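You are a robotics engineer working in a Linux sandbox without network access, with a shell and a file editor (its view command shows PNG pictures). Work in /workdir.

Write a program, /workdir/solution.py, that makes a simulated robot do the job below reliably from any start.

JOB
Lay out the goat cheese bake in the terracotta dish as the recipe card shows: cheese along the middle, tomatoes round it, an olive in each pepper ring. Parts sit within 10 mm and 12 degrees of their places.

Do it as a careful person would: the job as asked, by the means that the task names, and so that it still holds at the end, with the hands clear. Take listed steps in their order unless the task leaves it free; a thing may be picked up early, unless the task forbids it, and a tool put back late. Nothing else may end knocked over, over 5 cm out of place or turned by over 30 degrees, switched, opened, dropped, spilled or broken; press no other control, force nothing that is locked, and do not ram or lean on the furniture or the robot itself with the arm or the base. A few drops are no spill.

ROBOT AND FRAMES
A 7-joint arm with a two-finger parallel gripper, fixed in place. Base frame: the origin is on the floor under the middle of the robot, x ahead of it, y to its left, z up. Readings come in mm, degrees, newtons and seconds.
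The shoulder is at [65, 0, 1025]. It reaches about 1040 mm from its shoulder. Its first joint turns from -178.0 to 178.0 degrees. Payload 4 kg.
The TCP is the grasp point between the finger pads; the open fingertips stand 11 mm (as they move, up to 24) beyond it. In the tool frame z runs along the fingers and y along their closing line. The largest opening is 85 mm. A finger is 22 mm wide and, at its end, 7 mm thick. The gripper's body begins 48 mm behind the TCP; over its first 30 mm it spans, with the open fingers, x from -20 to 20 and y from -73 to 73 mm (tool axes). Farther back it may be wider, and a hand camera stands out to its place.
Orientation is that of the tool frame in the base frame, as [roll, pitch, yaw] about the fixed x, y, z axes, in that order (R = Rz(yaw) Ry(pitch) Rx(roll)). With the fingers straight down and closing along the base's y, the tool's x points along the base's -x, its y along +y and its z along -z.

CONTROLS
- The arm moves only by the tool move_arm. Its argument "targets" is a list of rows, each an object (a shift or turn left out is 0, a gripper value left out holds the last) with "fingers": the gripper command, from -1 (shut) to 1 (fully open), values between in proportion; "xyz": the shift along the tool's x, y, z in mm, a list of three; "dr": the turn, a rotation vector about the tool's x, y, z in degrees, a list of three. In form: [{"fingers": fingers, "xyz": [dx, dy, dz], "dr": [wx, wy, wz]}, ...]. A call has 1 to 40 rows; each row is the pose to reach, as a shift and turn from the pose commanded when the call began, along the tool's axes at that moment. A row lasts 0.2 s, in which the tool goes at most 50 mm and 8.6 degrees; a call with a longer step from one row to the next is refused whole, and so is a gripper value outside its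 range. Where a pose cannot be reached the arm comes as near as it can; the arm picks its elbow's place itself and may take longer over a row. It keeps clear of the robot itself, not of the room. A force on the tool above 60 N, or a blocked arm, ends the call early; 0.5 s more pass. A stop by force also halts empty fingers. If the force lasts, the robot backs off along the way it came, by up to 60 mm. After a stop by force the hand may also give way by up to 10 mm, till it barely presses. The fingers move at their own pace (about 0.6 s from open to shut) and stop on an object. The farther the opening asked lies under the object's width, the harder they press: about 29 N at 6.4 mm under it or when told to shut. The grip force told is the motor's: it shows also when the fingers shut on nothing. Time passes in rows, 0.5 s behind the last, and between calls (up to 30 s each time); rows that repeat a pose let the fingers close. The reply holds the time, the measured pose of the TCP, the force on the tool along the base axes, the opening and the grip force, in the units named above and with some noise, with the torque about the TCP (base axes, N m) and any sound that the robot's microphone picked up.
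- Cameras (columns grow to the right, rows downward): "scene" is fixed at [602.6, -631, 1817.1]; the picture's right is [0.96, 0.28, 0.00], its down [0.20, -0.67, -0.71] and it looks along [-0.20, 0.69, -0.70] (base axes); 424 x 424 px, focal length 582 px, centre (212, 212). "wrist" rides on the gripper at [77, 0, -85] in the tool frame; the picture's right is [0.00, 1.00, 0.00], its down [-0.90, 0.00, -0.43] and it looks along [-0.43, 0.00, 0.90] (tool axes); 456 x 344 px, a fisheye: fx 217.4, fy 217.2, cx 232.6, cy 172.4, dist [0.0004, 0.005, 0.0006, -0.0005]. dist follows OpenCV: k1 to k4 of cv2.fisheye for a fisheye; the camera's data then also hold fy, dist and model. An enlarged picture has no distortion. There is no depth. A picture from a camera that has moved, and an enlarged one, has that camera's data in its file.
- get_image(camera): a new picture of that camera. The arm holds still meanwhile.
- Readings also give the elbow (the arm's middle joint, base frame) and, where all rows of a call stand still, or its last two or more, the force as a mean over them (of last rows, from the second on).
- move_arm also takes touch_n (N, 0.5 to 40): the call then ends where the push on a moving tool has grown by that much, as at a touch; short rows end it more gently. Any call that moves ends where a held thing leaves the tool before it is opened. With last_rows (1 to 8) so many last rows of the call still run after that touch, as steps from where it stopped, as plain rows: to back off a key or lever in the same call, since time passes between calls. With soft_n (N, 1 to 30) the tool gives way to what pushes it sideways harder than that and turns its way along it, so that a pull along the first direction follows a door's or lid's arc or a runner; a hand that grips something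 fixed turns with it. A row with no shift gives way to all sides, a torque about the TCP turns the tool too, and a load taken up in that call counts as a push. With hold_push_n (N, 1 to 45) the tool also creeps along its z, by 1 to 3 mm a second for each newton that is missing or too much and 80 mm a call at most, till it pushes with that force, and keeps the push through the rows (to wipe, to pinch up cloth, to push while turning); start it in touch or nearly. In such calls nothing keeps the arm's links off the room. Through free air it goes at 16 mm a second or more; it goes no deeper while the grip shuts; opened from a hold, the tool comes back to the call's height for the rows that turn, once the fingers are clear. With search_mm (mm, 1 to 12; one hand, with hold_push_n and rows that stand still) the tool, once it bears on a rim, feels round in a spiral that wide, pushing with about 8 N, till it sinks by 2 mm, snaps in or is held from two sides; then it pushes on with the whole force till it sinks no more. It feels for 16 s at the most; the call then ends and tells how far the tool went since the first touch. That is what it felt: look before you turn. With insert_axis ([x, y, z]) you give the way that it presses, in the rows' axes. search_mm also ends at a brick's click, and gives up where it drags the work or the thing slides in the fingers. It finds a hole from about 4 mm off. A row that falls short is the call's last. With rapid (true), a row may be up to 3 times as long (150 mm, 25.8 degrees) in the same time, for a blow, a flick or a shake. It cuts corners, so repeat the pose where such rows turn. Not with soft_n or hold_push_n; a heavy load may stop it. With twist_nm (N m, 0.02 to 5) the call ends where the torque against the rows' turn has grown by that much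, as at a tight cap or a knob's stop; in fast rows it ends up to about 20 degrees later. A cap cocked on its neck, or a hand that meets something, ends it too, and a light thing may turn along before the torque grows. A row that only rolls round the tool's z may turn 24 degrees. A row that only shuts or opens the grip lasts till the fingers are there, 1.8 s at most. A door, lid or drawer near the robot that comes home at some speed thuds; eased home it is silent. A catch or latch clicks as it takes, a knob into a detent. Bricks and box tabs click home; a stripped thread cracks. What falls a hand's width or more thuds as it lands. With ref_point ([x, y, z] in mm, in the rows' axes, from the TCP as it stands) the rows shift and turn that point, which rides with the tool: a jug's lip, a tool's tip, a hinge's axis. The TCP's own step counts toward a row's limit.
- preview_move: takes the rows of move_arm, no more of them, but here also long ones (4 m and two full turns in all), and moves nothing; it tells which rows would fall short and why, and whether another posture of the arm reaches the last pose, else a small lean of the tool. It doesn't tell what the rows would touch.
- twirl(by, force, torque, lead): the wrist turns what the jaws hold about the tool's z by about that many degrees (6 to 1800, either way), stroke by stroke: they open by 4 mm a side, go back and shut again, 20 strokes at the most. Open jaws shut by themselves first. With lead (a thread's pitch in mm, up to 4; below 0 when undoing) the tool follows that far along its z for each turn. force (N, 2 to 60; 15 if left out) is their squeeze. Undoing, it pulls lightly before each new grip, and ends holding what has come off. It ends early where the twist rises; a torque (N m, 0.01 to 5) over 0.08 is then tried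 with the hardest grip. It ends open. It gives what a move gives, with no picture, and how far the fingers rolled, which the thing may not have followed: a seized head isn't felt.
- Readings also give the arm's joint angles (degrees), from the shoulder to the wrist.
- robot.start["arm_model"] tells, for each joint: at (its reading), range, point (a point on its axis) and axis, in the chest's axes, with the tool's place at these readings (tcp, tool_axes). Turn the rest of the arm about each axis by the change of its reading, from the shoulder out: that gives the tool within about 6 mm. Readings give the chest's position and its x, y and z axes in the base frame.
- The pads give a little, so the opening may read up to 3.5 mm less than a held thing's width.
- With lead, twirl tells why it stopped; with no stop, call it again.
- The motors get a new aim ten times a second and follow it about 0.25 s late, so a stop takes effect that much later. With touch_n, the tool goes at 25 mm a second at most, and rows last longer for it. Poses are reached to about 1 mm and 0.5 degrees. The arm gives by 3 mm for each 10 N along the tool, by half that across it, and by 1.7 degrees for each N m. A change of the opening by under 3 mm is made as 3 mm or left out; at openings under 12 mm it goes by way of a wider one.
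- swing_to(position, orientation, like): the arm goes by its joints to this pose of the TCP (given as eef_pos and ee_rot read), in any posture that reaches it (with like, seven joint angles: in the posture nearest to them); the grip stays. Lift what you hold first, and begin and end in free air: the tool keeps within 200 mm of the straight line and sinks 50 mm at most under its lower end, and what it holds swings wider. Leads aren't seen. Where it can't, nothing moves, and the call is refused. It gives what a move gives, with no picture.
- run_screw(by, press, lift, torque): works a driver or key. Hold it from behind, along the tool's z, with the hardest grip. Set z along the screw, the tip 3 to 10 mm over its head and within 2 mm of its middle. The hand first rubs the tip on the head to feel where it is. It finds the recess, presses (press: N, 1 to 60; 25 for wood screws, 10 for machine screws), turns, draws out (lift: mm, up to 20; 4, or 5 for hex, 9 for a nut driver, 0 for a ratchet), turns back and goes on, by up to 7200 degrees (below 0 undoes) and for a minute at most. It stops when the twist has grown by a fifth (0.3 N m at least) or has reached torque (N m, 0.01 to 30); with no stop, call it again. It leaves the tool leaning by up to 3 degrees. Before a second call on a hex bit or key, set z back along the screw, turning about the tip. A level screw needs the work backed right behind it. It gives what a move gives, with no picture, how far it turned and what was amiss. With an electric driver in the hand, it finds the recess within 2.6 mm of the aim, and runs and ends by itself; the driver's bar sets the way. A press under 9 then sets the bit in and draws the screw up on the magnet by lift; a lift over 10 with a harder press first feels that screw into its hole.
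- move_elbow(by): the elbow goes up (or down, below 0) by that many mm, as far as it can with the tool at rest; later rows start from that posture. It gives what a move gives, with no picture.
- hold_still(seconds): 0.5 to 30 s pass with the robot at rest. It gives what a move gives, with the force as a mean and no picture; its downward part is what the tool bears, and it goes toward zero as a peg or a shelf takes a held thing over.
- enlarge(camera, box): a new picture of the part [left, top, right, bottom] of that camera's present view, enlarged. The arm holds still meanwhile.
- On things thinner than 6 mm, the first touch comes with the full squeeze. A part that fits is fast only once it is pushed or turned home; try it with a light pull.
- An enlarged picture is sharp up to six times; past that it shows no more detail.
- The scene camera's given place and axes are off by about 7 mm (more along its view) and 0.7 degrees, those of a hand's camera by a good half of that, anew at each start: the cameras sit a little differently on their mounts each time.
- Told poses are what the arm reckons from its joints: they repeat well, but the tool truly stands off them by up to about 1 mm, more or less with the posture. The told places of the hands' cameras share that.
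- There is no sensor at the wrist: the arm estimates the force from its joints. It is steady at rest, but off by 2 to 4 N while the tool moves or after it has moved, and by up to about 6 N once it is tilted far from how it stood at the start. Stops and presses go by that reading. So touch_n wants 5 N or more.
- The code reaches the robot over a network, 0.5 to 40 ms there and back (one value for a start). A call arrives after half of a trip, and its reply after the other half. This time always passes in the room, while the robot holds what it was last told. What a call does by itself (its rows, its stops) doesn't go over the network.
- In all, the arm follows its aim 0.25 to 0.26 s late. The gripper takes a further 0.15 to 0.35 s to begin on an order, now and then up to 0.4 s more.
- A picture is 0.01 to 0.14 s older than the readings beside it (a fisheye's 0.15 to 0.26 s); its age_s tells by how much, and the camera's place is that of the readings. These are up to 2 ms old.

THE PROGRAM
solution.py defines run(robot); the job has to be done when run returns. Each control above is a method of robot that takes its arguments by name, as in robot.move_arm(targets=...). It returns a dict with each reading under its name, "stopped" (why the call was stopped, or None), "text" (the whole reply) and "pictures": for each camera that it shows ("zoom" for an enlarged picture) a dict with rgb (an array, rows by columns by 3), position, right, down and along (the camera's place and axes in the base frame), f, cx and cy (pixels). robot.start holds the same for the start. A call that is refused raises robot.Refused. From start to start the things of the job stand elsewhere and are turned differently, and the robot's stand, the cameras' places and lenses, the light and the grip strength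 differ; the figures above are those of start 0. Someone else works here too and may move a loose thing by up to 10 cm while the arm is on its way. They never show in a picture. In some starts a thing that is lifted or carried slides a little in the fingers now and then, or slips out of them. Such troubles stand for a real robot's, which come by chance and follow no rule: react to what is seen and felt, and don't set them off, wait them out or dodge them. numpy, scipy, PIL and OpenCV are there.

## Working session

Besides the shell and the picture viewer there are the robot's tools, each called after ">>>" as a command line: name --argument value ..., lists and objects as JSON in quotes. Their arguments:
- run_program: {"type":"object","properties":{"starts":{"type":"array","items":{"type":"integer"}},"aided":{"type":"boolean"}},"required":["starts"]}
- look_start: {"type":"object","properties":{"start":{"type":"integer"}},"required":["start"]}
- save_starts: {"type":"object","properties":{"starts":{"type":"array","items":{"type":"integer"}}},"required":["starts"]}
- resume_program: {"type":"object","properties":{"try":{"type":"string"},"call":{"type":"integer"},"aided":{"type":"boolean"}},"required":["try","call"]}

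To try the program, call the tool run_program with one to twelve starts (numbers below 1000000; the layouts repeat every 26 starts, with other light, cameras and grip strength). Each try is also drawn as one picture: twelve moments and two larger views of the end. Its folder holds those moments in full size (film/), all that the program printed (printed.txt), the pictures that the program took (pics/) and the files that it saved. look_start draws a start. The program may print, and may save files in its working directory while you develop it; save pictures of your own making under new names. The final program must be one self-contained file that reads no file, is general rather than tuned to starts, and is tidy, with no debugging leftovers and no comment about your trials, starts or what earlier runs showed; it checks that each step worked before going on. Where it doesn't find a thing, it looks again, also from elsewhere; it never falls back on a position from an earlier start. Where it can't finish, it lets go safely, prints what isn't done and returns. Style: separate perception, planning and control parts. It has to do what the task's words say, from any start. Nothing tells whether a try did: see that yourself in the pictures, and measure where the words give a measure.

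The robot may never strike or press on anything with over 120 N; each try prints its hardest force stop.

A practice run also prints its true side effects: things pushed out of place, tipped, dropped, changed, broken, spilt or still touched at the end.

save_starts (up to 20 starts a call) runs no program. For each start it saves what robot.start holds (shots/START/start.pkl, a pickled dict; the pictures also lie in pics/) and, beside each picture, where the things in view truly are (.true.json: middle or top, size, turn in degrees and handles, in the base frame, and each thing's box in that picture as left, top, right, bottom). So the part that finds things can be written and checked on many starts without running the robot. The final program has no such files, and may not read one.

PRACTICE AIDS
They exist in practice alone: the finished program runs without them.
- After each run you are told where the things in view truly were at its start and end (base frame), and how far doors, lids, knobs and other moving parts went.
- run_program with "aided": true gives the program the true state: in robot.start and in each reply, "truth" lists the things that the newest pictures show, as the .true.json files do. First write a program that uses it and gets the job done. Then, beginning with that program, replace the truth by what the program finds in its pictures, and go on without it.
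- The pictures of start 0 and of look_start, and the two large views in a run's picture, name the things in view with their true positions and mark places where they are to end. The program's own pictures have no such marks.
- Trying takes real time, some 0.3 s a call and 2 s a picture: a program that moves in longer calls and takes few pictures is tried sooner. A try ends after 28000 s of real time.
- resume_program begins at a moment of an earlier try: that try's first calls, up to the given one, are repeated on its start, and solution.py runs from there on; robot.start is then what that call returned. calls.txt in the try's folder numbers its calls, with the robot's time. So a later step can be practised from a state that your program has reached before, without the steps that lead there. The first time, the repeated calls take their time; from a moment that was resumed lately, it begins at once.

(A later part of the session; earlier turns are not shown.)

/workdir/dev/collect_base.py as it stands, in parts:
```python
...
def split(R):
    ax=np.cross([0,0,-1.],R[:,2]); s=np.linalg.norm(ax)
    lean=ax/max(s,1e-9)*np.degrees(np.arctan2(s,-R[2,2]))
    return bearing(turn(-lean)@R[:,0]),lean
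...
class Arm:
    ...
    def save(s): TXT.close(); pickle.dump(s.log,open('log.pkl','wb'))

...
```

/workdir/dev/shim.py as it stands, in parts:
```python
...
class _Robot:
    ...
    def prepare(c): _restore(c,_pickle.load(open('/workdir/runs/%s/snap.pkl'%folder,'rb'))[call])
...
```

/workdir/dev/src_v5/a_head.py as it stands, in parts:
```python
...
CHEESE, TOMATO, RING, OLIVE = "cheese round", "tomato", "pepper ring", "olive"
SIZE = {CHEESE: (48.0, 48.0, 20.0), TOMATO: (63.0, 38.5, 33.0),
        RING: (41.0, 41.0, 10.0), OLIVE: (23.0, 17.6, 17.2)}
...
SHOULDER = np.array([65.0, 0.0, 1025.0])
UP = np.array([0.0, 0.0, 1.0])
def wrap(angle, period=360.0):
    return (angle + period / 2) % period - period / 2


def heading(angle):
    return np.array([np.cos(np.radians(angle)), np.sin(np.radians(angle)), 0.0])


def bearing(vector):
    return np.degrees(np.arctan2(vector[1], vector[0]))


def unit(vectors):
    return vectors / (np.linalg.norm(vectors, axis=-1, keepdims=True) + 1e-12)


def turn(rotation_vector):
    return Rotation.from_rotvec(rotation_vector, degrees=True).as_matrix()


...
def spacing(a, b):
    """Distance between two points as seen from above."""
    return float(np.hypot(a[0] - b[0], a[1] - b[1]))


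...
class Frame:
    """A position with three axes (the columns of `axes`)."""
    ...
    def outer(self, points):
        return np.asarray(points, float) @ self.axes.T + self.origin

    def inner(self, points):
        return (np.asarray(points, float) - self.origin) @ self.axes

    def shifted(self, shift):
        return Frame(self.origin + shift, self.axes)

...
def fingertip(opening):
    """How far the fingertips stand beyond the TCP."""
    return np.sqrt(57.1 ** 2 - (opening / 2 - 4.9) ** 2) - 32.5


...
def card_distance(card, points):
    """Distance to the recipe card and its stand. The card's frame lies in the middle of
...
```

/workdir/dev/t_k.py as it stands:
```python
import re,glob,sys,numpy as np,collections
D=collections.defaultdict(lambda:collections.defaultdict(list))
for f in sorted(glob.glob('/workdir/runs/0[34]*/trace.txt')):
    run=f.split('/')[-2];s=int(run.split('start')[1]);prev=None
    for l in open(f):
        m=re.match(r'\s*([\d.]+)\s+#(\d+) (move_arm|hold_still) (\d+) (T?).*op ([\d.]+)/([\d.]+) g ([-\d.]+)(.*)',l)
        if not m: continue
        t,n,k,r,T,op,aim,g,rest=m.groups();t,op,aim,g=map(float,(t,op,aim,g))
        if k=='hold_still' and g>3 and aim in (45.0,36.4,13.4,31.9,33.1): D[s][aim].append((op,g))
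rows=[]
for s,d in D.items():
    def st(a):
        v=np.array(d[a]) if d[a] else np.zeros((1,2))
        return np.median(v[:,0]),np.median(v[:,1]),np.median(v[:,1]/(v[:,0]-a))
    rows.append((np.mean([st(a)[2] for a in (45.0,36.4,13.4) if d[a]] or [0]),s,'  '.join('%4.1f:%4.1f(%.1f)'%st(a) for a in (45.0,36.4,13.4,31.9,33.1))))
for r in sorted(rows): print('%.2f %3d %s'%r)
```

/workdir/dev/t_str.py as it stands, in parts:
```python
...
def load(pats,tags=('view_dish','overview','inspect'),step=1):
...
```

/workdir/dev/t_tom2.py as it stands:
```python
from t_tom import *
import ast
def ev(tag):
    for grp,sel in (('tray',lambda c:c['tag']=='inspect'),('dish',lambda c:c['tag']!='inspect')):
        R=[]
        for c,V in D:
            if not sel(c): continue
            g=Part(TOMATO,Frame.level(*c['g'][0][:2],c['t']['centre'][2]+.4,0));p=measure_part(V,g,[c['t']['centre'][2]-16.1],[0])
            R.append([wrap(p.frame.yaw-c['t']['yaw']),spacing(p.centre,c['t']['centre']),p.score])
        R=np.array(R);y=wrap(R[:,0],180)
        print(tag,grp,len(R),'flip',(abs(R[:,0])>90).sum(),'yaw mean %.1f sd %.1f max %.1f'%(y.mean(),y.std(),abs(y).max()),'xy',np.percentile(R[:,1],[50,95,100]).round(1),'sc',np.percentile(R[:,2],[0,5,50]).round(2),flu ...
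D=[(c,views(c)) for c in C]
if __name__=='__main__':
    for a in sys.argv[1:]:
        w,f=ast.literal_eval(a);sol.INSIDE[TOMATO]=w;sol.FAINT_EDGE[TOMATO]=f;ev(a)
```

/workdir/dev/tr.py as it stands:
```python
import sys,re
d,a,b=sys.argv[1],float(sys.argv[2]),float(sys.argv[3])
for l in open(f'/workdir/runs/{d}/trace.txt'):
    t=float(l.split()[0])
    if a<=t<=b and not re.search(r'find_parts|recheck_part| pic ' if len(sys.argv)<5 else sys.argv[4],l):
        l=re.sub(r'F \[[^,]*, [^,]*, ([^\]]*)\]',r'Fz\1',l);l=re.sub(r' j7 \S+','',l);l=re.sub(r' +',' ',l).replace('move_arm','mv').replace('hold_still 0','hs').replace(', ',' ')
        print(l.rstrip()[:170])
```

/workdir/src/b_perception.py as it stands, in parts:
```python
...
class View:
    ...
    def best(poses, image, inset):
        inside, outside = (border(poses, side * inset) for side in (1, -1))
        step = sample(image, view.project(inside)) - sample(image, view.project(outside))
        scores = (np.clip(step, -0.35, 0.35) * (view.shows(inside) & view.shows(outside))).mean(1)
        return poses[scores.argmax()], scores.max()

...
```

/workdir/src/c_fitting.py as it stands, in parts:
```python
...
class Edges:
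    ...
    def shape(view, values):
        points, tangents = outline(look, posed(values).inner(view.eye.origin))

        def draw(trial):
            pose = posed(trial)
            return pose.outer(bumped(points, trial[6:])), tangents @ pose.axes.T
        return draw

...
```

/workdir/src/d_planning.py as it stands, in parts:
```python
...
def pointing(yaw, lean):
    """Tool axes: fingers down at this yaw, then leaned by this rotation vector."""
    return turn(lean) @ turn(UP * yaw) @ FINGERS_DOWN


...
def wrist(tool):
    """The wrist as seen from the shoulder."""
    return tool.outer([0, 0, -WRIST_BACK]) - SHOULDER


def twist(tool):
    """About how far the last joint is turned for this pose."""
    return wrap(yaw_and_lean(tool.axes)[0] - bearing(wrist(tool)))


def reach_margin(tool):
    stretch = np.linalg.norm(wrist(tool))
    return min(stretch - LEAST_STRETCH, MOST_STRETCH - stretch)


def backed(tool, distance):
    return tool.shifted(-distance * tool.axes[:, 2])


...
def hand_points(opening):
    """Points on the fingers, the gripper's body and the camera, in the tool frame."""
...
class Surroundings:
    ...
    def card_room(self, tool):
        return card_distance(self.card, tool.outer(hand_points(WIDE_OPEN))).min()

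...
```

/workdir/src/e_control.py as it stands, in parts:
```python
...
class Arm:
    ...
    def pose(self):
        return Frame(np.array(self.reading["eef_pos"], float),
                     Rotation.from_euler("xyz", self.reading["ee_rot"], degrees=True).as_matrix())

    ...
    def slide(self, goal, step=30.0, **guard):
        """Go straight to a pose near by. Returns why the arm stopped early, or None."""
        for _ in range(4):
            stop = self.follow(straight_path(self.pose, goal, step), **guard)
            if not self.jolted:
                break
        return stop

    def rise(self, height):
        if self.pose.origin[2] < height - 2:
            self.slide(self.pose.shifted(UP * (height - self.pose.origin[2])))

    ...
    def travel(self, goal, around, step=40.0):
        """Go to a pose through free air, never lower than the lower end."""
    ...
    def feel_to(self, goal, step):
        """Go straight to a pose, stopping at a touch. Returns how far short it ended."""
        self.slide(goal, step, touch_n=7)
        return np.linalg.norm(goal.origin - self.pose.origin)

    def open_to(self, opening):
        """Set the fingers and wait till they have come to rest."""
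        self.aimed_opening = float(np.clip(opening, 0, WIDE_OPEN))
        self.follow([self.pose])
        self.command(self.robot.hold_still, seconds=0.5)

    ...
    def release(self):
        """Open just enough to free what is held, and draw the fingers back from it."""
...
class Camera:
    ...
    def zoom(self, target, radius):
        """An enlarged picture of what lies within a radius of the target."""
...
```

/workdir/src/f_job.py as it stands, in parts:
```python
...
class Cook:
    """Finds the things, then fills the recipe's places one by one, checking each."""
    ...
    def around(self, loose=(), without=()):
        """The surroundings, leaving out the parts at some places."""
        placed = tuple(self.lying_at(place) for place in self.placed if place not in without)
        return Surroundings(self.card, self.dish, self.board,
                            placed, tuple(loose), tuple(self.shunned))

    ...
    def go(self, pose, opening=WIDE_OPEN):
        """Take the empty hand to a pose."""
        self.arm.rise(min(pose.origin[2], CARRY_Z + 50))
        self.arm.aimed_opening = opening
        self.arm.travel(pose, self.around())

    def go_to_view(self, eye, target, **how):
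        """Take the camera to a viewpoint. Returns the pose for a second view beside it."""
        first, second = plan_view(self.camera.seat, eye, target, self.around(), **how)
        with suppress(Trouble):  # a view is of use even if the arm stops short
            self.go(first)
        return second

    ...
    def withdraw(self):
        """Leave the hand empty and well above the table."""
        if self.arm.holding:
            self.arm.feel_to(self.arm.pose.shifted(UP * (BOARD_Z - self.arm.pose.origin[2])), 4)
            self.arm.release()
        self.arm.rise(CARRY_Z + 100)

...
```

```bash
cd /workdir; python3 dev/tr.py 047_start50 285 420 | cut -c1-175 | head -90; cat dev/pic.py
```

```text
 285.1 #186 mv 3 [198.0 540.8 831.8] Fz1.7 op 54.5/54.5 g 0.1
 288.4 #188 mv 14 T [190.7 546.9 777.4] Fz1.9 op 54.5/54.5 g 0.1
 290.2 #189 mv 3 [191.2 547.1 778.0] Fz5.4 op 33.9/31.9 g 9.0 HELD [ 1.3 -0.9 18.5] yaw -0 tilt 0
 291.2 #190 hs [191.2 547.1 778.0] Fz5.5 op 33.9/31.9 g 9.6 HELD [ 1.3 -0.9 18.5] yaw -0 tilt 0
 292.7 #191 mv 5 [190.9 546.5 785.7] Fz2.5 op 33.9/31.9 g 9.3 HELD [ 1.2 -0.5 18.1] yaw -0 tilt 0
 294.2 #192 mv 5 [191.5 547.6 836.5] Fz1.6 op 33.9/31.9 g 9.6 HELD [ 0.8 -0.9 18. ] yaw -0 tilt 0
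 297.6 #193 mv 17 [444.8 331.5 836.1] Fz1.0 op 31.6/31.9 g 0.1 stopped in row 15: the held thing left the tool; the command
 298.9 #194 mv 3 [444.7 331.5 836.2] Fz1.8 op 36.8/36.1 g 0.1
 299.9 #195 hs [444.8 331.5 836.2] Fz1.9 op 36.8/36.1 g 0.1
 301.4 #196 mv 5 [449.8 326.4 875.5] Fz1.5 op 36.8/36.1 g 0.1
 301.4 TROUBLE stopped on the way: stopped in row 15: the held thing left the tool; the commanded pose is now the measured one
 303.1 #197 mv 6 [395.5 370.7 947.4] Fz2.2 op 84.7/85.0 g 0.1
 303.1 measure_dish [440.4 420.6] 59.4 | err [-0.6 -0.4] 0.4 sup 0.87
 304.9 #200 mv 6 [470.2 304.0 947.8] Fz2.1 op 85.3/85.0 g 0.0
 304.9 measure_part tomato [432.8 318.5 767.8] yaw -45 tilt 0 sc 0.28 | err [ 2.8 11.5 -0.2] dyaw -63 truetilt 123
 304.9 measure_part tomato [430.8 320.6 767.8] yaw -34 tilt 0 sc 0.26 | err [ 0.8 13.6 -0.2] dyaw -52 truetilt 123
 304.9 ==== FILL tomato at (-74 -51) in the dish after call 201
 308.4 #202 mv 5 [384.5 282.9 922.0] Fz1.0 op 84.7/85.0 g 0.1
 310.2 #205 mv 6 [451.7 207.5 923.7] Fz2.0 op 85.3/85.0 g 0.0
 310.2 measure_part tomato [431.7 320.3 767.8] yaw -40 tilt 0 sc 0.31 | err [ 1.7 13.3 -0.2] dyaw -58 truetilt 123
 310.2 measure_part tomato [430.2 319.3 767.8] yaw -31 tilt 0 sc 0.30 | err [ 0.2 12.3 -0.2] dyaw -49 truetilt 123
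 314.4 #207 mv 13 [456.8 258.0 923.1] Fz2.7 op 85.3/85.0 g 0.1
 316.1 #210 mv 6 [556.8 277.7 922.3] Fz2.5 op 85.3/85.0 g 0.1
 316.1 measure_part tomato [430.6 319. 767.8] yaw -31 tilt 0 sc 0.25 | err [ 0.6 12. -0.2] dyaw -49 truetilt 123
 316.1 measure_part tomato [432.5 321.5 767.8] yaw -43 tilt 0 sc 0.32 | err [ 2.5 14.5 -0.2] dyaw -61 truetilt 123
 316.1 TROUBLE the tomato at (-74 -51) in the dish is not there
 321.0 #212 mv 18 [145.4 418.6 1086.2] Fz1.6 op 85.3/85.0 g 0.1
 324.0 #214 mv 12 [344.9 200.0 1084.0] Fz2.6 op 85.3/85.0 g 0.2
 326.3 #216 mv 9 [489.4 62.3 1085.8] Fz1.5 op 85.3/85.0 g 0.0
 328.7 #218 mv 9 [642.3 -82.3 1085.6] Fz2.9 op 85.3/85.0 g 0.0
 348.3 #220 mv 20 [394.0 369.7 947.5] Fz0.9 op 85.3/85.0 g 0.0
 348.3 measure_dish [440.8 420.7] 59.4 | err [-0.2 -0.3] 0.4 sup 0.87
 350.1 #223 mv 6 [471.0 304.4 947.6] Fz1.9 op 85.3/85.0 g 0.1
 350.1 ==== FILL tomato at (-74 -51) in the dish after call 224
 352.9 #225 mv 6 [373.3 252.6 917.6] Fz1.6 op 85.3/85.0 g 0.0
 354.7 #228 mv 6 [436.8 174.2 917.6] Fz2.0 op 85.3/85.0 g 0.1
 354.7 measure_part tomato [429. 307.8 767.8] yaw 20 tilt 0 sc 0.54 | err [-1. 0.8 -0.2] dyaw 2 truetilt 123
 354.7 plan_transfer w 38.5 open 54.5 cost 4.4/55.6 pick tilt 10 tw -13 put tilt 10 tw 9 room -2.3 -1.1 nb 0
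 354.7 plan_detour 3 w 38.5 open 54.5 cost 0.0/59.5 pick tilt 0 tw -20 put tilt 0 tw 6 room -2.0 53.1 nb 0
 373.3 #230 mv 8 [433.2 296.6 839.6] Fz-0.5 op 54.8/54.5 g 0.1
 374.4 #231 mv 3 [433.2 295.7 838.3] Fz0.0 op 54.8/54.5 g 0.1
 376.8 #233 mv 13 T [430.9 301.6 806.7] Fz3.6 op 55.1/54.5 g 0.0 stopped in row 9: the force on the tool changed by as much a
 378.3 #234 mv 3 [430.9 301.6 806.7] Fz2.3 op 60.0/59.6 g 0.0
 379.3 #235 hs [430.9 301.6 806.7] Fz2.5 op 60.0/59.6 g 0.0
 380.8 #236 mv 5 [433.9 294.9 846.4] Fz3.5 op 60.0/59.6 g 0.1
 380.8 TROUBLE the fingers did not get hold of the tomato
 381.9 #237 mv 3 [433.9 294.7 852.4] Fz1.8 op 60.0/59.6 g 0.0
 384.3 #238 mv 9 [395.4 370.7 947.3] Fz2.6 op 84.7/85.0 g 0.2
 384.3 measure_dish [440.4 420.6] 59.4 | err [-0.6 -0.4] 0.4 sup 0.87
 386.1 #241 mv 6 [470.0 303.6 947.5] Fz3.5 op 84.7/85.0 g 0.0
 386.1 ==== FILL tomato at (-74 -51) in the dish after call 242
 389.9 #243 mv 12 [442.8 224.9 918.0] Fz0.9 op 85.3/85.0 g 0.2
 391.7 #246 mv 6 [542.6 241.2 917.3] Fz0.8 op 85.3/85.0 g 0.1
 391.7 measure_part tomato [429.3 308.2 767.8] yaw 19 tilt 0 sc 0.61 | err [-0.7 1.2 -0.2] dyaw 1 truetilt 123
 391.7 plan_transfer w 38.5 open 54.5 cost 5.7/59.8 pick tilt 19 tw -11 put tilt 19 tw 9 room -2.2 -1.7 nb 0
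 391.7 plan_detour 3 w 38.5 open 54.5 cost 1.5/60.9 pick tilt 8 tw -23 put tilt 8 tw 7 room -2.5 45.1 nb 0
 413.7 #248 mv 19 [452.2 303.5 836.7] Fz1.8 op 55.1/54.5 g 0.0
 414.8 #249 mv 3 [452.3 303.5 836.9] Fz1.3 op 55.1/54.5 g 0.0
 417.0 #251 mv 13 T [441.7 305.7 808.8] Fz2.5 op 55.1/54.5 g 0.0 stopped in row 8: the force on the tool changed by as much a
 418.3 #252 mv 3 [442.6 305.3 808.5] Fz1.2 op 60.0/59.6 g 0.0
 419.4 #253 hs [442.6 305.4 808.6] Fz1.1 op 60.0/59.6 g 0.0
import sys,pickle,numpy as np,cv2
sys.path.insert(0,'/workdir/dev')
from PIL import Image
d=sys.argv[1];L=pickle.load(open(f'/workdir/runs/{d}/log.pkl','rb'))
cols=int(sys.argv[2]);S=int(sys.argv[3]);idx=[]
for a in sys.argv[4:]:
    idx+= [int(a)] if a.isdigit() else [i for i,e in enumerate(L) if e['tag']==a]
rows=(len(idx)+cols-1)//cols
W=np.zeros((rows*S,cols*S,3),np.uint8)
for k,i in enumerate(idx):
    im=L[i]['cam']['rgb'];s=S/max(im.shape[:2]);im=cv2.resize(im,None,fx=s,fy=s,interpolation=cv2.INTER_AREA if s<1 else cv2.INTER_CUBIC)[:S,:S].copy()
    cv2.putText(im,f"{i} {L[i]['tag']}",(3,14),0,.45,(255,255,0),1)
    W[k//cols*S:k//cols*S+im.shape[0],k%cols*S:k%cols*S+im.shape[1]]=im
Image.fromarray(W).save('/workdir/view/a.png')
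```

```bash
cd /workdir; grep -E ' pic ' runs/047_start50/trace.txt | awk '$1>300 && $1<420' | head -40 | tr '\n' ';'; python3 - <<E
import pickle
L=pickle.load(open('runs/047_start50/log.pkl','rb'))
for i,e in enumerate(L):
    if e['n'] in (227,229): print(i,[ (t) for t in e['truth'] if 'tomato' in t['name']][:3])
E
```

```text
 303.1   #198 pic 64 view_dish; 303.1   #199 pic 65 view_dish; 304.9   #201 pic 66 view_dish; 308.4   #203 pic 67 inspect; 308.4   #204 pic 68 inspect; 310.2   #206 pic 69 inspect; 314.4   #208 pic 70 inspect; 314.4   #209 pic 71 inspect; 316.1   #211 pic 72 inspect; 321.0   #213 pic 73 overview; 324.0   #215 pic 74 overview; 326.3   #217 pic 75 overview; 328.7   #219 pic 76 overview; 348.3   #221 pic 77 view_dish; 348.3   #222 pic 78 view_dish; 350.1   #224 pic 79 view_dish; 352.9   #226 pic 80 inspect; 352.9   #227 pic 81 inspect; 354.7   #229 pic 82 inspect; 374.4   #232 pic 83 pick; 384.3   #239 pic 84 view_dish; 384.3   #240 pic 85 view_dish; 386.1   #242 pic 86 view_dish; 389.9   #244 pic 87 inspect; 389.9   #245 pic 88 inspect; 391.7   #247 pic 89 inspect; 414.8   #250 pic 90 pick;81 [{'name': 'plum tomato', 'centre': [360.0, 383.0, 768.0], 'size': [63.0, 39.0, 33.0], 'yaw': 75.0, 'tilt': 0, 'foot_top_z': [751.0, 784.0]}, {'name': 'plum tomato', 'centre': [430.0, 307.0, 768.0], 'size': [63.0, 39.0, 33.0], 'yaw': 18.0, 'tilt': 123, 'foot_top_z': [742.0, 794.0]}, {'name': 'plum tomato', 'centre': [203.0, 672.0, 760.0], 'size': [63.0, 39.0, 33.0], 'yaw': 44.0, 'tilt': 0, 'foot_top_z': [744.0, 777.0]}]
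82 [{'name': 'plum tomato', 'centre': [360.0, 383.0, 768.0], 'size': [63.0, 39.0, 33.0], 'yaw': 75.0, 'tilt': 0, 'foot_top_z': [751.0, 784.0]}, {'name': 'plum tomato', 'centre': [430.0, 307.0, 768.0], 'size': [63.0, 39.0, 33.0], 'yaw': 18.0, 'tilt': 123, 'foot_top_z': [742.0, 794.0]}, {'name': 'plum tomato', 'centre': [203.0, 672.0, 760.0], 'size': [63.0, 39.0, 33.0], 'yaw': 44.0, 'tilt': 0, 'foot_top_z': [744.0, 777.0]}]
```

```bash
cd /workdir; python3 dev/pic.py 047_start50 4 330 64 65 68 69 81 82 83 88
```

```text
(no output)
```

View /workdir/view/a.png

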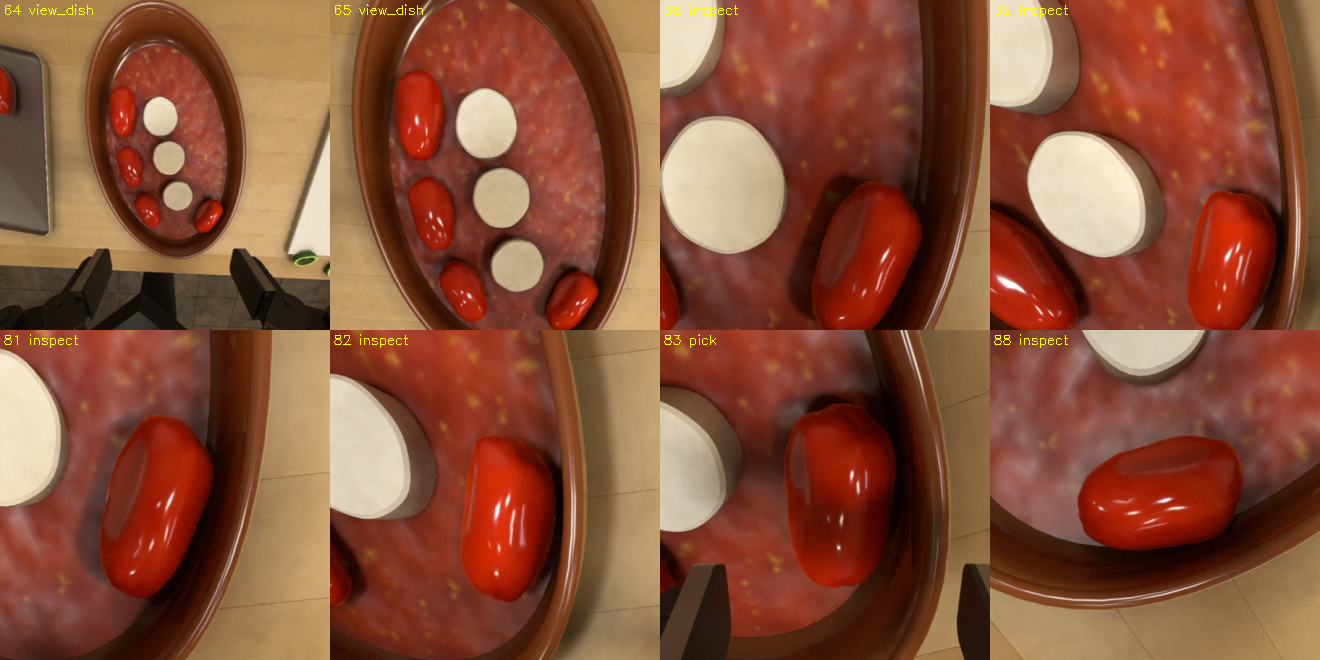

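```bash
cd /workdir; grep -H 'END worst' runs/0[34]*/trace.txt | grep -E '[0-9]r[0-9]' | sed 's/runs\///;s/\/trace.txt//' | cut -c1-170 | tail -40; echo; grep -H -E 'measure_part tomato.*truetilt ([1-9][0-9]+)' runs/0*/trace.txt | sed -E 's/runs\/([^/]*)\/.*truetilt ([0-9]+)/\1 \2/' | uniq | tr '\n' ';' | cut -c1-1500
```

```text
030_start6: 663.8 END worst 3.3 4.0 : c3/0 c1/0 c2/0 t2/2 t3/2 t2/1 t2/2 t3/2 t3/1 p3/0 p1/0 p1/0 o3/2 o3/2r82 o2/4
034_start12: 958.1 END worst 3.6 180.0 : c0/180r180 c1/0 c2/0 t4/2 t3/2 t1/1 t3/2 t2/0 t4/0 p1/0 p1/0 p1/0 o1/5 o4/5 o2/6r143
034_start22:1624.6 END worst 59.3 3.0 : c2/0 c1/0 c1/0 t3/0 t4/0 t1/0 t5/0 t6/2r117 t2/0 p1/0 p0/0 p1/0 o2/2 o1/3 o59/3
042_start17: 936.7 END worst 3.4 4.0 : c2/0 c1/0 c3/0 t2/0 t3/2 t1/0 t3/0 t2/2 t0/1 p0/0 p0/0 p1/0 o2/1 o2/3 o0/4r70
043_start22:1259.2 END worst 6.0 3.0 : c6/0 c1/0 c5/0 t3/1 t4/0 t1/0 t3/2 t2/1 t2/0 p1/0 p1/0 p1/0 o1/3 o4/3 o4/1r149
044_start19:1157.2 END worst 5.4 3.0 : c5/0 c0/0 c2/0 t3/0 t3/0 t2/0 t2/0 t2/0 t1/0 p1/0 p1/0 p3/0 o2/2 o1/3 o5/1r68
045_start41: 859.8 END worst 4.9 6.0 : c5/0 c1/0 c4/0 t4/0 t3/0 t3/0 t1/2 t1/2 t1/1 p3/0 p2/0 p3/0 o5/4 o3/6 o3/4r54
045_start44:3298.2 END worst 59.3 87.0 : c4/0 c1/0 c15/87r87 t2/2 t3/0 t2/0 t2/0 t2/0 t1/1 p1/0 p1/0 p59/0 o2/3 o1/3 o26/2
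045_start46: 805.9 END worst 4.4 5.0 : c1/0 c3/0 c4/0 t3/2 t3/2 t1/0 t1/0 t2/2 t1/1 p1/0 p1/0 p1/0 o2/4 o3/5r125 o1/2
046_start3:1132.1 END worst 3.9 180.0 : c3/180r180 c2/0 c4/0 t2/1 t1/2 t1/1 t1/0 t1/2 t4/0 p1/0 p1/0 p1/0 o2/1 o1/1 o1/4
046_start44: 173.1 END worst 520.7 90.0 : c209/90r90 c182/90r90 c172/90r90 t178/80 t326/68 t252/84 t183/84 t331/64 t258/80 p521/0 p466/0 p409/27r27 o276/20 o227/20 o185/2
047_start44: 776.4 END worst 3.5 180.0 : c2/0 c1/180r180 c0/0 t1/2 t1/2 t1/0 t1/4 t1/2 t3/3r158 p1/0 p1/0 p1/0 o3/4 o2/0 o2/1
047_start52:1245.2 END worst 3.0 10.0 : c0/0 c1/0 c1/0 t1/2 t1/2 t3/1 t2/2 t1/2 t3/10 p1/0 p0/0 p1/0 o1/2 o0/9 o1/2r125
047_start54: 884.0 END worst 3.4 2.0 : c3/0 c2/0 c3/0 t2/0 t2/0 t3/0 t2/2 t2/2 t2/1 p3/0 p2/0 p1/0 o3/1 o3/0 o1/2r104
047_start8: 752.8 END worst 3.6 2.0 : c2/0 c1/0 c1/0 t3/0 t1/0 t1/2 t2/2 t1/0 t4/1r166 p1/0 p1/0 p1/0 o2/0 o1/0 o1/2

025_start2 64;025_start2 60;025_start2 53;034_start22 117;047_start44 158;047_start50 123;047_start50 50;047_start50 123;047_start50 50;047_start50 123;047_start50 50;047_start50 123;047_start50 50;047_start50 123;047_start50 50;047_start50 123;047_start50 47;047_start50 123;047_start50 47;047_start50 123;047_start50 47;047_start50 123;047_start50 47;047_start50 123;047_start50 47;047_start50 123;047_start50 47;047_start50 123;047_start8 166;
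```

```bash
cd /workdir; grep -H -E 'TROUBLE.*(left the tool|slipped out)' runs/0[2345]*/trace.txt | awk -F: '{print $1}' | uniq -c | awk '{printf "%s:%s ", $2,$1}' | sed 's/runs\///g;s/\/trace.txt//g'; echo; python3 dev/tr.py 047_start50 420 2000 'find_parts|recheck_part| pic |#|measure_dish' | cut -c1-150 | head -70
```

```text
025_start1:1 025_start2:1 025_start3:1 030_start10:1 030_start13:1 030_start16:2 030_start6:1 030_start8:1 034_start12:2 034_start17:1 034_start22:1 042_start12:1 042_start23:2 043_start22:1 044_start19:1 045_start40:1 045_start41:1 045_start44:3 045_start46:1 047_start44:3 047_start50:1 047_start8:1 
 420.9 TROUBLE the fingers did not get hold of the tomato
 454.6 ==== FILL tomato at (-74 -51) in the dish after call 268
 461.6 measure_part tomato [428.5 309.4 767.8] yaw 23 tilt 0 sc 0.50 | err [-1.5 2.4 -0.2] dyaw 5 truetilt 123
 461.6 plan_transfer w 38.5 open 46.5 cost 2.5/60.1 pick tilt 13 tw -9 put tilt 13 tw 9 room -3.6 -2.3 nb 0
 461.6 plan_detour 3 w 38.5 open 54.5 cost 2.5/58.1 pick tilt 8 tw -19 put tilt 8 tw 7 room -2.6 53.1 nb 0
 485.2 TROUBLE the fingers did not get hold of the tomato
 490.2 measure_part tomato [432.9 318. 767.8] yaw -46 tilt 0 sc 0.30 | err [ 2.9 11. -0.2] dyaw -64 truetilt 123
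 490.2 measure_part tomato [432.9 318.8 767.8] yaw -44 tilt 0 sc 0.33 | err [ 2.9 11.8 -0.2] dyaw -62 truetilt 123
 490.2 ==== FILL tomato at (-74 -51) in the dish after call 286
 495.2 measure_part tomato [438.4 319.1 767.8] yaw -76 tilt 0 sc 0.25 | err [ 8.4 12.1 -0.2] dyaw -94 truetilt 123
 495.2 measure_part tomato [441.4 324.6 767.8] yaw 89 tilt 0 sc 0.26 | err [11.4 17.6 -0.2] dyaw 71 truetilt 123
 501.2 measure_part tomato [433. 320.8 767.8] yaw -44 tilt 0 sc 0.25 | err [ 3. 13.8 -0.2] dyaw -62 truetilt 123
 501.2 measure_part tomato [432.7 321.6 767.8] yaw -43 tilt 0 sc 0.28 | err [ 2.7 14.6 -0.2] dyaw -61 truetilt 123
 501.2 TROUBLE the tomato at (-74 -51) in the dish is not there
 534.0 ==== FILL tomato at (-74 -51) in the dish after call 309
 538.6 measure_part tomato [429. 307.9 767.8] yaw 20 tilt 0 sc 0.54 | err [-1. 0.9 -0.2] dyaw 2 truetilt 123
 538.6 plan_transfer w 38.5 open 54.5 cost 5.7/62.0 pick tilt 19 tw -18 put tilt 19 tw 9 room -2.7 -1.6 nb 0
 538.6 plan_detour 2 w 38.5 open 54.5 cost 0.5/62.1 pick tilt 0 tw -20 put tilt 0 tw 18 room -3.8 45.1 nb 0
 559.2 TROUBLE the fingers did not get hold of the tomato
 564.6 ==== FILL tomato at (-74 -51) in the dish after call 327
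 570.5 measure_part tomato [324.5 650.8 760.5] yaw 46 tilt 0 sc 0.79 | err [-0.5 -0.2 0.5] dyaw 0 truetilt 0
 570.5 plan_transfer w 38.5 open 54.5 cost 4.4/23.4 pick tilt 10 tw -18 put tilt 10 tw 9 room 46.9 -1.1 nb 1
 601.1 measure_part tomato [446.1 329. 767.8] yaw 48 tilt 0 sc 0.33 | err [ -4.9 -2. -13.2] dyaw -7 truetilt 50
 601.1 measure_part tomato [445.9 328.1 767.8] yaw 48 tilt 0 sc 0.34 | err [ -5.1 -2.9 -13.2] dyaw -7 truetilt 50
 601.1 RESULT tomato at (-74 -51) in the dish [3. 0.]
 601.1 ==== FILL tomato at (-74 -51) in the dish after call 353
 606.2 measure_part tomato [443. 332.8 767.8] yaw 18 tilt 0 sc 0.35 | err [ -8. 1.8 -13.2] dyaw -37 truetilt 50
 606.2 measure_part tomato [443. 330.7 767.8] yaw 28 tilt 0 sc 0.37 | err [ -8. -0.3 -13.2] dyaw -27 truetilt 50
 612.0 measure_part tomato [445.7 328.8 767.8] yaw 44 tilt 0 sc 0.42 | err [ -5.3 -2.2 -13.2] dyaw -11 truetilt 50
 612.0 measure_part tomato [445.7 328.9 767.8] yaw 43 tilt 0 sc 0.42 | err [ -5.3 -2.1 -13.2] dyaw -12 truetilt 50
 612.0 TROUBLE the tomato at (-74 -51) in the dish is not there
 617.8 ==== FILL tomato at (-74 -51) in the dish after call 368
 622.3 measure_part tomato [446.7 323. 767.8] yaw -136 tilt 0 sc 0.30 | err [ -4.3 -8. -13.2] dyaw 169 truetilt 50
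 622.3 TROUBLE the tomato could not be made out
 656.4 measure_part tomato [448.1 326.9 767.8] yaw 59 tilt 0 sc 0.34 | err [ -2.9 -4.1 -13.2] dyaw 4 truetilt 50
 656.4 measure_part tomato [447.8 326.6 767.8] yaw 60 tilt 0 sc 0.36 | err [ -3.2 -4.4 -13.2] dyaw 5 truetilt 50
 656.4 ==== FILL tomato at (-74 -51) in the dish after call 386
 661.6 measure_part tomato [447.1 324.8 767.8] yaw -134 tilt 0 sc 0.35 | err [ -3.9 -6.2 -13.2] dyaw 171 truetilt 50
 661.6 measure_part tomato [447.9 324.4 767.8] yaw -134 tilt 0 sc 0.34 | err [ -3.1 -6.6 -13.2] dyaw 171 truetilt 50
 667.3 measure_part tomato [445.6 328.7 767.8] yaw 45 tilt 0 sc 0.40 | err [ -5.4 -2.3 -13.2] dyaw -10 truetilt 50
 667.3 measure_part tomato [445.6 328.6 767.8] yaw 42 tilt 0 sc 0.45 | err [ -5.4 -2.4 -13.2] dyaw -13 truetilt 50
 667.3 RESULT tomato at (-74 -51) in the dish [3.2 1.1]
 667.3 ==== FILL tomato at (74 -51) in the dish after call 396
 674.4 measure_part tomato [203. 671.8 760.5] yaw 44 tilt 0 sc 0.81 | err [ 0. -0.2 0.5] dyaw -0 truetilt 0
 674.4 plan_transfer w 38.5 open 54.5 cost 3.5/15.1 pick tilt 0 tw -35 put tilt 0 tw 31 room 70.9 0.9 nb 0
 705.2 measure_part cheese [466.2 471.2 761.3] yaw -0 tilt 0 sc 0.61 | err [-0.8 -0.8 0.3] dyaw 0 truetilt 0
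 705.2 measure_part tomato [446. 328. 767.8] yaw 47 tilt 0 sc 0.35 | err [ -5. -3. -13.2] dyaw -8 truetilt 50
 705.2 measure_part tomato [445.4 327.6 767.8] yaw 46 tilt 0 sc 0.36 | err [ -5.6 -3.4 -13.2] dyaw -9 truetilt 50
 705.2 measure_part tomato [523.5 458.1 767.8] yaw 76 tilt 0 sc 0.61 | err [-1.5 0.1 -0.2] dyaw -0 truetilt 0
 705.2 RESULT tomato at (74 -51) in the dish [1.2 0.2]
 705.2 ==== FILL tomato at (0 -61) in the dish after call 421
 711.3 measure_part tomato [417.3 299.6 767.8] yaw 11 tilt 0 sc 0.51 | err [-0.7 0.6 -0.2] dyaw 2 truetilt 123
 711.3 plan_transfer NONE
 711.3 plan_detour 4 NONE
 711.3 plan_transfer NONE
 711.3 plan_transfer w 38.5 open 54.5 cost 1.0/34.0 pick tilt 10 tw -36 put tilt 10 tw 1 room -3.6 34.1 nb 0
 711.3 plan_transfer w 38.5 open 54.5 cost 4.4/36.1 pick tilt 10 tw 11 put tilt 10 tw 12 room -3.6 42.1 nb 1
 718.7 measure_part tomato [443.4 331.9 767.8] yaw 24 tilt 0 sc 0.35 | err [ -7.6 0.9 -13.2] dyaw -31 truetilt 50
 718.7 measure_part tomato [443.4 333.4 767.8] yaw 17 tilt 0 sc 0.39 | err [ -7.6 2.4 -13.2] dyaw -38 truetilt 50
 724.4 measure_part tomato [445. 329.3 767.8] yaw 41 tilt 0 sc 0.40 | err [ -6. -1.7 -13.2] dyaw -14 truetilt 50
 724.4 measure_part tomato [445.5 328.8 767.8] yaw 42 tilt 0 sc 0.41 | err [ -5.5 -2.2 -13.2] dyaw -13 truetilt 50
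 724.4 TROUBLE the tomato at (-74 -51) in the dish is not there
 729.9 ==== FILL tomato at (-74 -51) in the dish after call 441
 735.8 measure_part tomato [448.6 326.7 767.8] yaw 60 tilt 0 sc 0.35 | err [ -2.4 -4.3 -13.2] dyaw 5 truetilt 50
 735.8 TROUBLE the tomato could not be made out
 772.6 ==== FILL tomato at (-74 -51) in the dish after call 460
 779.7 measure_part tomato [446.3 326.9 767.8] yaw 45 tilt 0 sc 0.33 | err [ -4.7 -4.1 -13.2] dyaw -10 truetilt 50
 779.7 TROUBLE the tomato could not be made out
 786.3 ==== FILL tomato at (-74 -51) in the dish after call 470
 790.6 measure_part tomato [448.9 325.7 767.8] yaw 64 tilt 0 sc 0.33 | err [ -2.1 -5.3 -13.2] dyaw 9 truetilt 50
```

```bash
cd /workdir; for r in 047_start44 047_start8 034_start22; do grep -B4 -E 'measure_part tomato.*truetilt 1[0-9][0-9]' runs/$r/trace.txt | grep -E 'pic|measure_part' | cut -c1-120 | head -12; echo; done; python3 -c "
import json;T=json.load(open('/workdir/shots/0/pics/000_scene.true.json'));print([ (t['name']) for t in (T if isinstance(T,list) else T['things'])])"; ls dev
```

```text
 468.1   #290 pic 98 inspect
 469.9   #292 pic 99 inspect
 469.9 measure_part tomato [156.1 546.8 760.5] yaw 87 tilt 0 sc 0.56 | err [-0.9  0.8  1.5] dyaw 3 truetilt 158
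 503.6 measure_part tomato [310.6 311.9 767.8] yaw -43 tilt 0 sc 0.51 | err [0.6 0.9 0.8] dyaw 4 truetilt 158

 483.7   #295 pic 98 inspect
 485.5   #297 pic 99 inspect
 485.5 measure_part tomato [131.4 637.9 760.5] yaw 42 tilt 0 sc 0.53 | err [-0.6  0.9  1.5] dyaw 2 truetilt 166
 521.2 measure_part tomato [304.7 396.  767.8] yaw -61 tilt 0 sc 0.53 | err [-0.3 -1.   0.8] dyaw -4 truetilt 166

 376.9   #243 pic 81 inspect
 378.7   #245 pic 82 inspect
 378.7 measure_part tomato [236.7 489.5 760.5] yaw 17 tilt 0 sc 0.59 | err [ 1.7  1.5 -0.5] dyaw 0 truetilt 117
 413.3 measure_part tomato [353.3 165.1 767.8] yaw 146 tilt 0 sc 0.48 | err [ 2.3  0.1 -0.2] dyaw 178 truetilt 117

['terracotta dish', 'plum tomato', 'plum tomato', 'plum tomato', 'plum tomato', 'plum tomato', 'plum tomato', 'goat cheese round', 'pepper ring', 'black olive', 'goat cheese round', 'pepper ring', 'black olive', 'goat cheese round', 'pepper ring', 'black olive']
S.py
_card.py
build.py
cal.pkl
cal0.py
cal1.py
card.py
card2.py
card3.py
card4.py
card5.py
chk.py
collect_base.py
collect_run.py
data.py
ed.py
exp1.py
exp10.py
exp11.py
exp12.py
exp13.py
exp14.py
exp15.py
exp16.py
exp17.py
exp18.py
exp19.py
exp2.py
exp20.py
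exp21.py
exp22.py
exp23.py
exp24.py
exp3.py
exp4.py
exp5.py
exp6.py
exp7.py
exp8.py
exp9.py
exp_base.py
fault1.py
fault2.py
grips.py
holds.py
lib.py
mont.py
olives.py
pic.py
r.py
rimp.py
rimv.py
shape.py
shim.py
show.py
sol.py
spk.py
src_v1
src_v2
src_v3
src_v4
src_v5
stats.py
str.pkl
t_cal.py
t_can.py
t_corner.py
t_dbg.py
t_edge.py
t_find.py
t_fit.py
t_free.py
t_grip.py
t_grip2.py
t_hit.py
t_k.py
t_map.py
t_moved.py
t_none.py
t_ol.py
t_ol2.py
t_ol3.py
t_ol4.py
t_oli.py
t_oli2.py
t_oli3.py
t_over.py
t_plan.py
t_push.py
t_push2.py
t_push3.py
t_push4.py
t_put.py
t_put2.py
t_reach.py
t_rect.py
t_ref.py
t_refit.py
t_ring.py
t_ring2.py
t_roll.py
t_sc.py
t_sil.py
t_sil2.py
t_slab.py
t_slide.py
t_stand.py
t_str.py
t_str2.py
t_str3.py
t_str4.py
t_str5.py
t_str6.py
t_str7.py
t_surv.py
t_tom.py
t_tom2.py
t_tom3.py
t_ts.py
t_views.py
t_zone.py
tidy1.py
tile.py
tomfit.py
tomfit2.py
tomfit3.py
tomgrip.py
tr.py
```

```bash
cd /workdir; cat > dev/pics2.py <<'E'
import sys,pickle,numpy as np,cv2
from PIL import Image
cols=int(sys.argv[1]);S=int(sys.argv[2]);ims=[]
for a in sys.argv[3:]:
    d,ii=a.split(':');L=pickle.load(open(f'/workdir/runs/{d}/log.pkl','rb'))
    for i in ii.split(','):
        im=L[int(i)]['cam']['rgb'];s=S/max(im.shape[:2]);im=cv2.resize(im,None,fx=s,fy=s,interpolation=cv2.INTER_AREA if s<1 else cv2.INTER_CUBIC)[:S,:S].copy()
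        cv2.putText(im,f"{d} {i}",(3,14),0,.45,(255,255,0),1);ims.append(im)
W=np.zeros(((len(ims)+cols-1)//cols*S,cols*S,3),np.uint8)
for k,im in enumerate(ims): W[k//cols*S:k//cols*S+im.shape[0],k%cols*S:k%cols*S+im.shape[1]]=im
Image.fromarray(W).save('/workdir/view/a.png')
E
grep -B4 -E 'measure_part tomato' runs/047_start44/trace.txt | grep -E 'pic.*inspect' | head -4;  python3 dev/pics2.py 4 320 047_start44:98,99,100 047_start8:98,99,100 034_start22:81,82; cat dev/exp_base.py; cat dev/tomfit3.py | head -60
```

```text
 192.5   #125 pic 43 inspect
 194.3   #127 pic 44 inspect
 235.6   #151 pic 51 inspect
 237.3   #153 pic 52 inspect
class X:
    def __init__(s,robot):
        s.r=robot;s.arm=Arm(robot);s.around=Surroundings(Frame.level(5000,5000,0,45));s.truth=robot.start.get('truth');np.set_printoptions(suppress=True,precision=1)
    def see(s):
        s.truth=s.r.get_image(camera='wrist')['truth']
    def thing(s,name,near):
        return min((t for t in s.truth if name in t['name']),key=lambda t:spacing(t['centre'],near))
    def down(s,xy,z,yaw,period=180,bias=0):
        b=bearing(np.array([xy[0],xy[1],0])-SHOULDER)+bias
        return Frame(np.array([xy[0],xy[1],z],float),pointing(b+wrap(yaw-b,period),np.zeros(3)))
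    def go(s,p): s.arm.travel(p,s.around)
    def st(s):
        r=s.arm.reading;return '%.1f>%.1f:%.1f%s'%(s.arm.aimed_opening,r['opening'],r['gripper_force'],'!' if r['stopped'] else '')
    def wait(s,t=1.0):
        s.arm.reading=s.r.hold_still(seconds=t)
    def set(s,o):
        s.arm.aimed_opening=o;s.arm.follow([s.arm.pose]);a=s.st();s.wait();return a+' ~'+s.st().split('>')[1]
from t_tom import *
from scipy.optimize import least_squares
sol.INSIDE[TOMATO]=(1,.3,-.2)
data=[(views(c),c) for c in C]
mode=sys.argv[1];N=7
x=np.r_[[6.4,16.6,18.3,19,17.5,13.9,8.4],[8.1,14.9,18.5,19,16.2,13.2,8.4],63,33.,[0]*4];x0=x.copy()
def setx(x):
    sol.SIZE[TOMATO]=(x[14],38.5,x[15]);sk=skin(TOMATO,x[:N],x[N:2*N]);u=sk[:,0]/31.5
    sk[:,2]+=x[16]*u
    if mode=='2': sk[:,2]+=x[17]*u*u+x[18]*sk[:,1]/19+x[19]*u*sk[:,1]/19
    return sk
def poses():
    return [refine_part(V,TOMATO,Frame.level(*c['r'][0][:2],c['t']['centre'][2]+.3,c['t']['yaw']),[3,3,.3],[.01,.01,.01]) for V,c in data]
for reach in (3,3,2.5,2,2,1.5):
    sk=sol.SKINS[TOMATO]=setx(x);obs=[];P=poses()
    off=np.median([p.frame.inner(c['t']['centre']) for p,(V,c) in zip(P,data)],0)*[1,1,0]
    for p,(V,c) in zip(P,data):
        f=Frame(p.frame.outer(off),p.frame.axes)
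        for v in V:
            eye=f.inner(v.eye.origin);q,t=outline(TOMATO,eye);idx=((sk[None]-q[:,None])**2).sum(-1).argmin(1)
            obs.append((f,idx,q-sk[idx],Edges.near(v,TOMATO,f.outer(q),t@f.axes.T,reach)))
    def res(x):
        sk=setx(x);return np.concatenate([e.misses(f.outer(sk[i]+d))*e.weights for f,i,d,e in obs]+[np.repeat((x-x0)*np.r_[[.1]*14,.1,.1,[.01]*4],30)])
    r=least_squares(res,x,loss='cauchy',f_scale=.4,max_nfev=6);x=r.x
    print('off',off.round(2),'score',np.percentile([p.score for p in P],[0,10,50,90]).round(2),'res',np.median(abs(r.fun)).round(2),x[14:].round(1))
print(x[:N].round(1).tolist(),x[N:2*N].round(1).tolist(),x[14:].round(1))
sol.SKINS[TOMATO]=setx(x);sol.SIZE[TOMATO]=(63,38.5,33)
import t_tom2;t_tom2.ev(mode)
```

View /workdir/view/a.png

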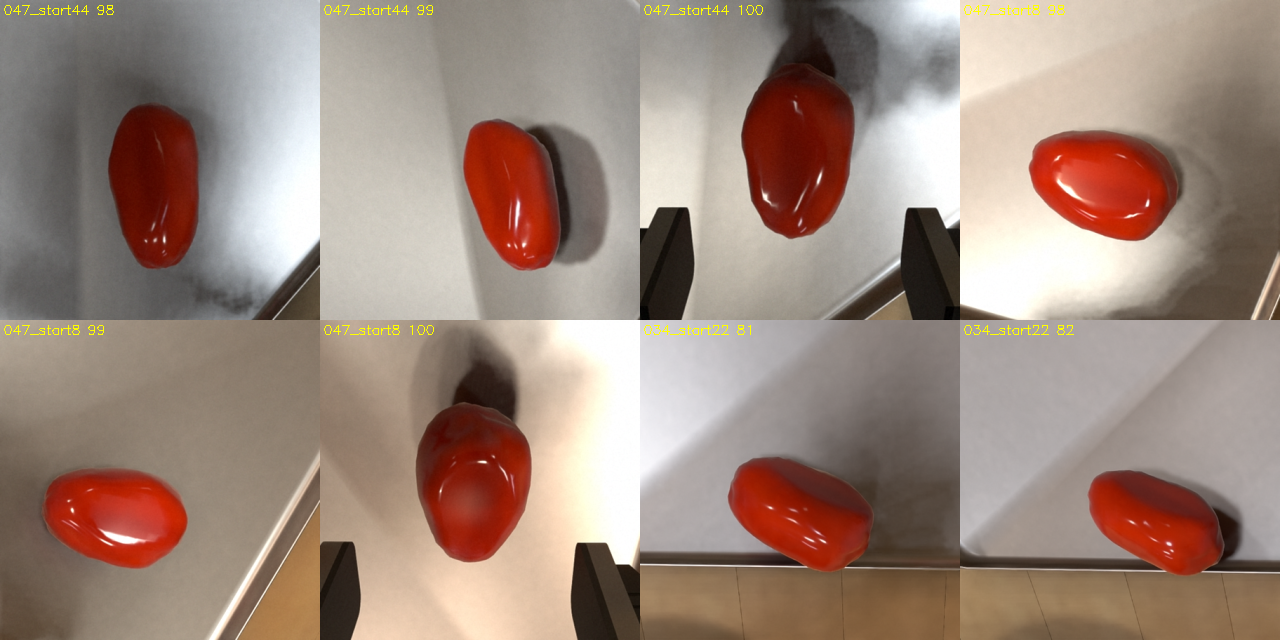

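```bash
cd /workdir; cp -r src dev/src_v6; cat dev/build.py; cat > dev/exp25.py <<'E'
def _look_pose(c,target,theta,phi,d):
    eye=target+d*(np.sin(np.radians(theta))*heading(phi)+np.cos(np.radians(theta))*UP);best=None
    for yaw in range(0,360,15):
        for lean in range(0,56,7):
            axes=pointing(yaw,np.cross(UP,heading(phi))*lean)
            tool=Frame(eye-axes@c.camera.seat.origin,axes);s=unit((tool@c.camera.seat).inner(target))
            if reach_margin(tool)>10 and abs(twist(tool))<125 and -.45<s[1]<.1 and s[2]>.85 and abs(s[0])<(.5 if s[1]<-.2 else .15) and tool.outer(hand_points(85.))[:,2].min()>792 and c.around().card_room(tool)>40 and card_distance(c.card,wrist(tool)+SHOULDER)>120:
                cost=lean+abs(twist(tool))/10
                if not best or cost<best[0]: best=cost,tool
    return best and best[1]
def inspect(c,kind,target,sets):
    for theta,phi in sets:
        p=_look_pose(c,target,theta,phi,190 if kind==TOMATO else 150)
        if p is None: continue
        try:
            c.arm.rise(860);c.go(p);c.camera.zoom(target,SIZE[kind][0]/2+(12 if kind==TOMATO else 8))
        except Trouble as t: print('view',t)
def _truth(c,name,near):
    T=c.robot.get_image(camera='wrist')['truth']
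    return min((t for t in T if name in t['name']),key=lambda t:spacing(t['centre'],near))
def survey(c,kind,name,near,steps,squeeze):
    arm=c.arm;np.set_printoptions(suppress=True,precision=1)
    c.go_to_view(near+240*UP,near);t=_truth(c,name,near)
    for k,(p,q) in enumerate(steps):
        ctr=np.array(t['centre'],float);print(kind,'at',ctr,'yaw',t['yaw'],'tilt',t['tilt'],'pic',len(_LOG))
        sets=[(0,0)]+[(35,a+17*k) for a in range(0,360,120)]+[(62,a+17*k) for a in range(0,360,40 if k==0 else 90)]
        inspect(c,kind,ctr,sets)
        c.go_to_view(ctr+240*UP,ctr)
        L=SIZE[kind][0];b=bearing(ctr-SHOULDER)
        if k==0: yaw=b+wrap(t['yaw']+90-b,180)
        else: yaw=yaw+wrap(t['yaw']+90-yaw,180)
        beyond=6 if kind==TOMATO else 1
        def tool(pitch,up=0):
            ax=pointing(yaw,0*UP)@turn([0,pitch,0]);return Frame(ctr+UP*up+ax@[0,0,beyond-fingertip(L)],ax)
        ar=c.around();pick=tool(p)
        low=lambda f:f.outer(hand_points(L))[:,2].min()-(ctr[2]-SIZE[kind][2]/2)
        pick=pick.shifted(UP*max(0,.8-low(pick)));put=Frame(ctr+turn(pick.axes[:,1]*(q-p))@(pick.origin-ctr),tool(q).axes).shifted(UP*(2 if kind==TOMATO else .5));put=put.shifted(UP*max(0,.8-low(put)))
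        print(' low',round(low(pick),1),round(low(put),1),'reach',round(reach_margin(pick)),round(reach_margin(put)),'raised',round(pick.origin[2]-tool(p).origin[2],1),round(put.origin[2]-tool(q).origin[2],1))
        hover=backed(pick,55);c.go(hover.shifted(UP*50),L+14);arm.slide(hover);print(' short',round(arm.feel_to(pick,5),1))
        arm.open_to(L-squeeze);r=arm.reading;print(' grip %.1f>%.1f:%.1f'%(arm.aimed_opening,r['opening'],r['gripper_force']))
        arm.slide(arm.pose.shifted(UP*8),4);arm.slide(arm.pose.shifted(UP*30),20);arm.travel(put.shifted(UP*38),ar,30)
        t=_truth(c,name,ctr);r=arm.reading;print(' turned',p,q,'tilt',t['tilt'],'op %.1f:%.1f'%(r['opening'],r['gripper_force']))
        print(' short',round(arm.feel_to(put,4),1));arm.release();arm.rise(860);c.go_to_view(ctr+240*UP,ctr);t=_truth(c,name,ctr)
    print(kind,'at',t['centre'],'yaw',t['yaw'],'tilt',t['tilt'])
def run(robot):
    c=Cook(robot);c.prepare()
    T=robot.start['truth']
    for kind,name,steps,sq in ((TOMATO,'tomato',[(-45,25),(-55,35),(-45,25),(-45,25),(-45,25)],6.0),(OLIVE,'olive',[(-40,25)]*6,4.2)):
        parts=[np.array(t['centre'],float) for t in T if name in t['name']];others=[np.array(t['centre'],float) for t in T]
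        near=max(parts,key=lambda p:min(spacing(p,o) for o in others if spacing(p,o)>1)-abs(spacing(p,SHOULDER)-520)/5)
        try: survey(c,kind,name,near,steps,sq)
        except Trouble as t: print('TROUBLE',t);c.withdraw()
E
python3 dev/build.py dev/exp25.py dev/shim.py; python3 dev/t_k.py 2>/dev/null | tail -3 | cut -c1-600
```

```text
import glob,sys
def source(): return ''.join(open(f).read() for f in sorted(glob.glob('/workdir/src/*.py'))).rstrip('\n')+'\n'
if __name__=='__main__':
    s=source()
    for f in sys.argv[1:]: s+='\n\n'+open(f).read()
    open('/workdir/solution.py','w').write(s)
4.71  14 47.3:11.1(4.8)  38.9: 9.4(4.4)  16.8:16.5(4.9)   0.0: 0.0(0.0)  35.7: 9.0(4.0)
5.01  17 47.3:11.1(4.7)  38.9:11.6(5.5)  16.5:16.4(4.8)  34.6:12.1(4.4)  35.7:11.4(4.7)
5.23  52 47.3:11.2(5.0)  38.4:11.7(5.8)  16.3:14.2(4.9)  34.0: 7.7(4.1)   0.0: 0.0(0.0)
```

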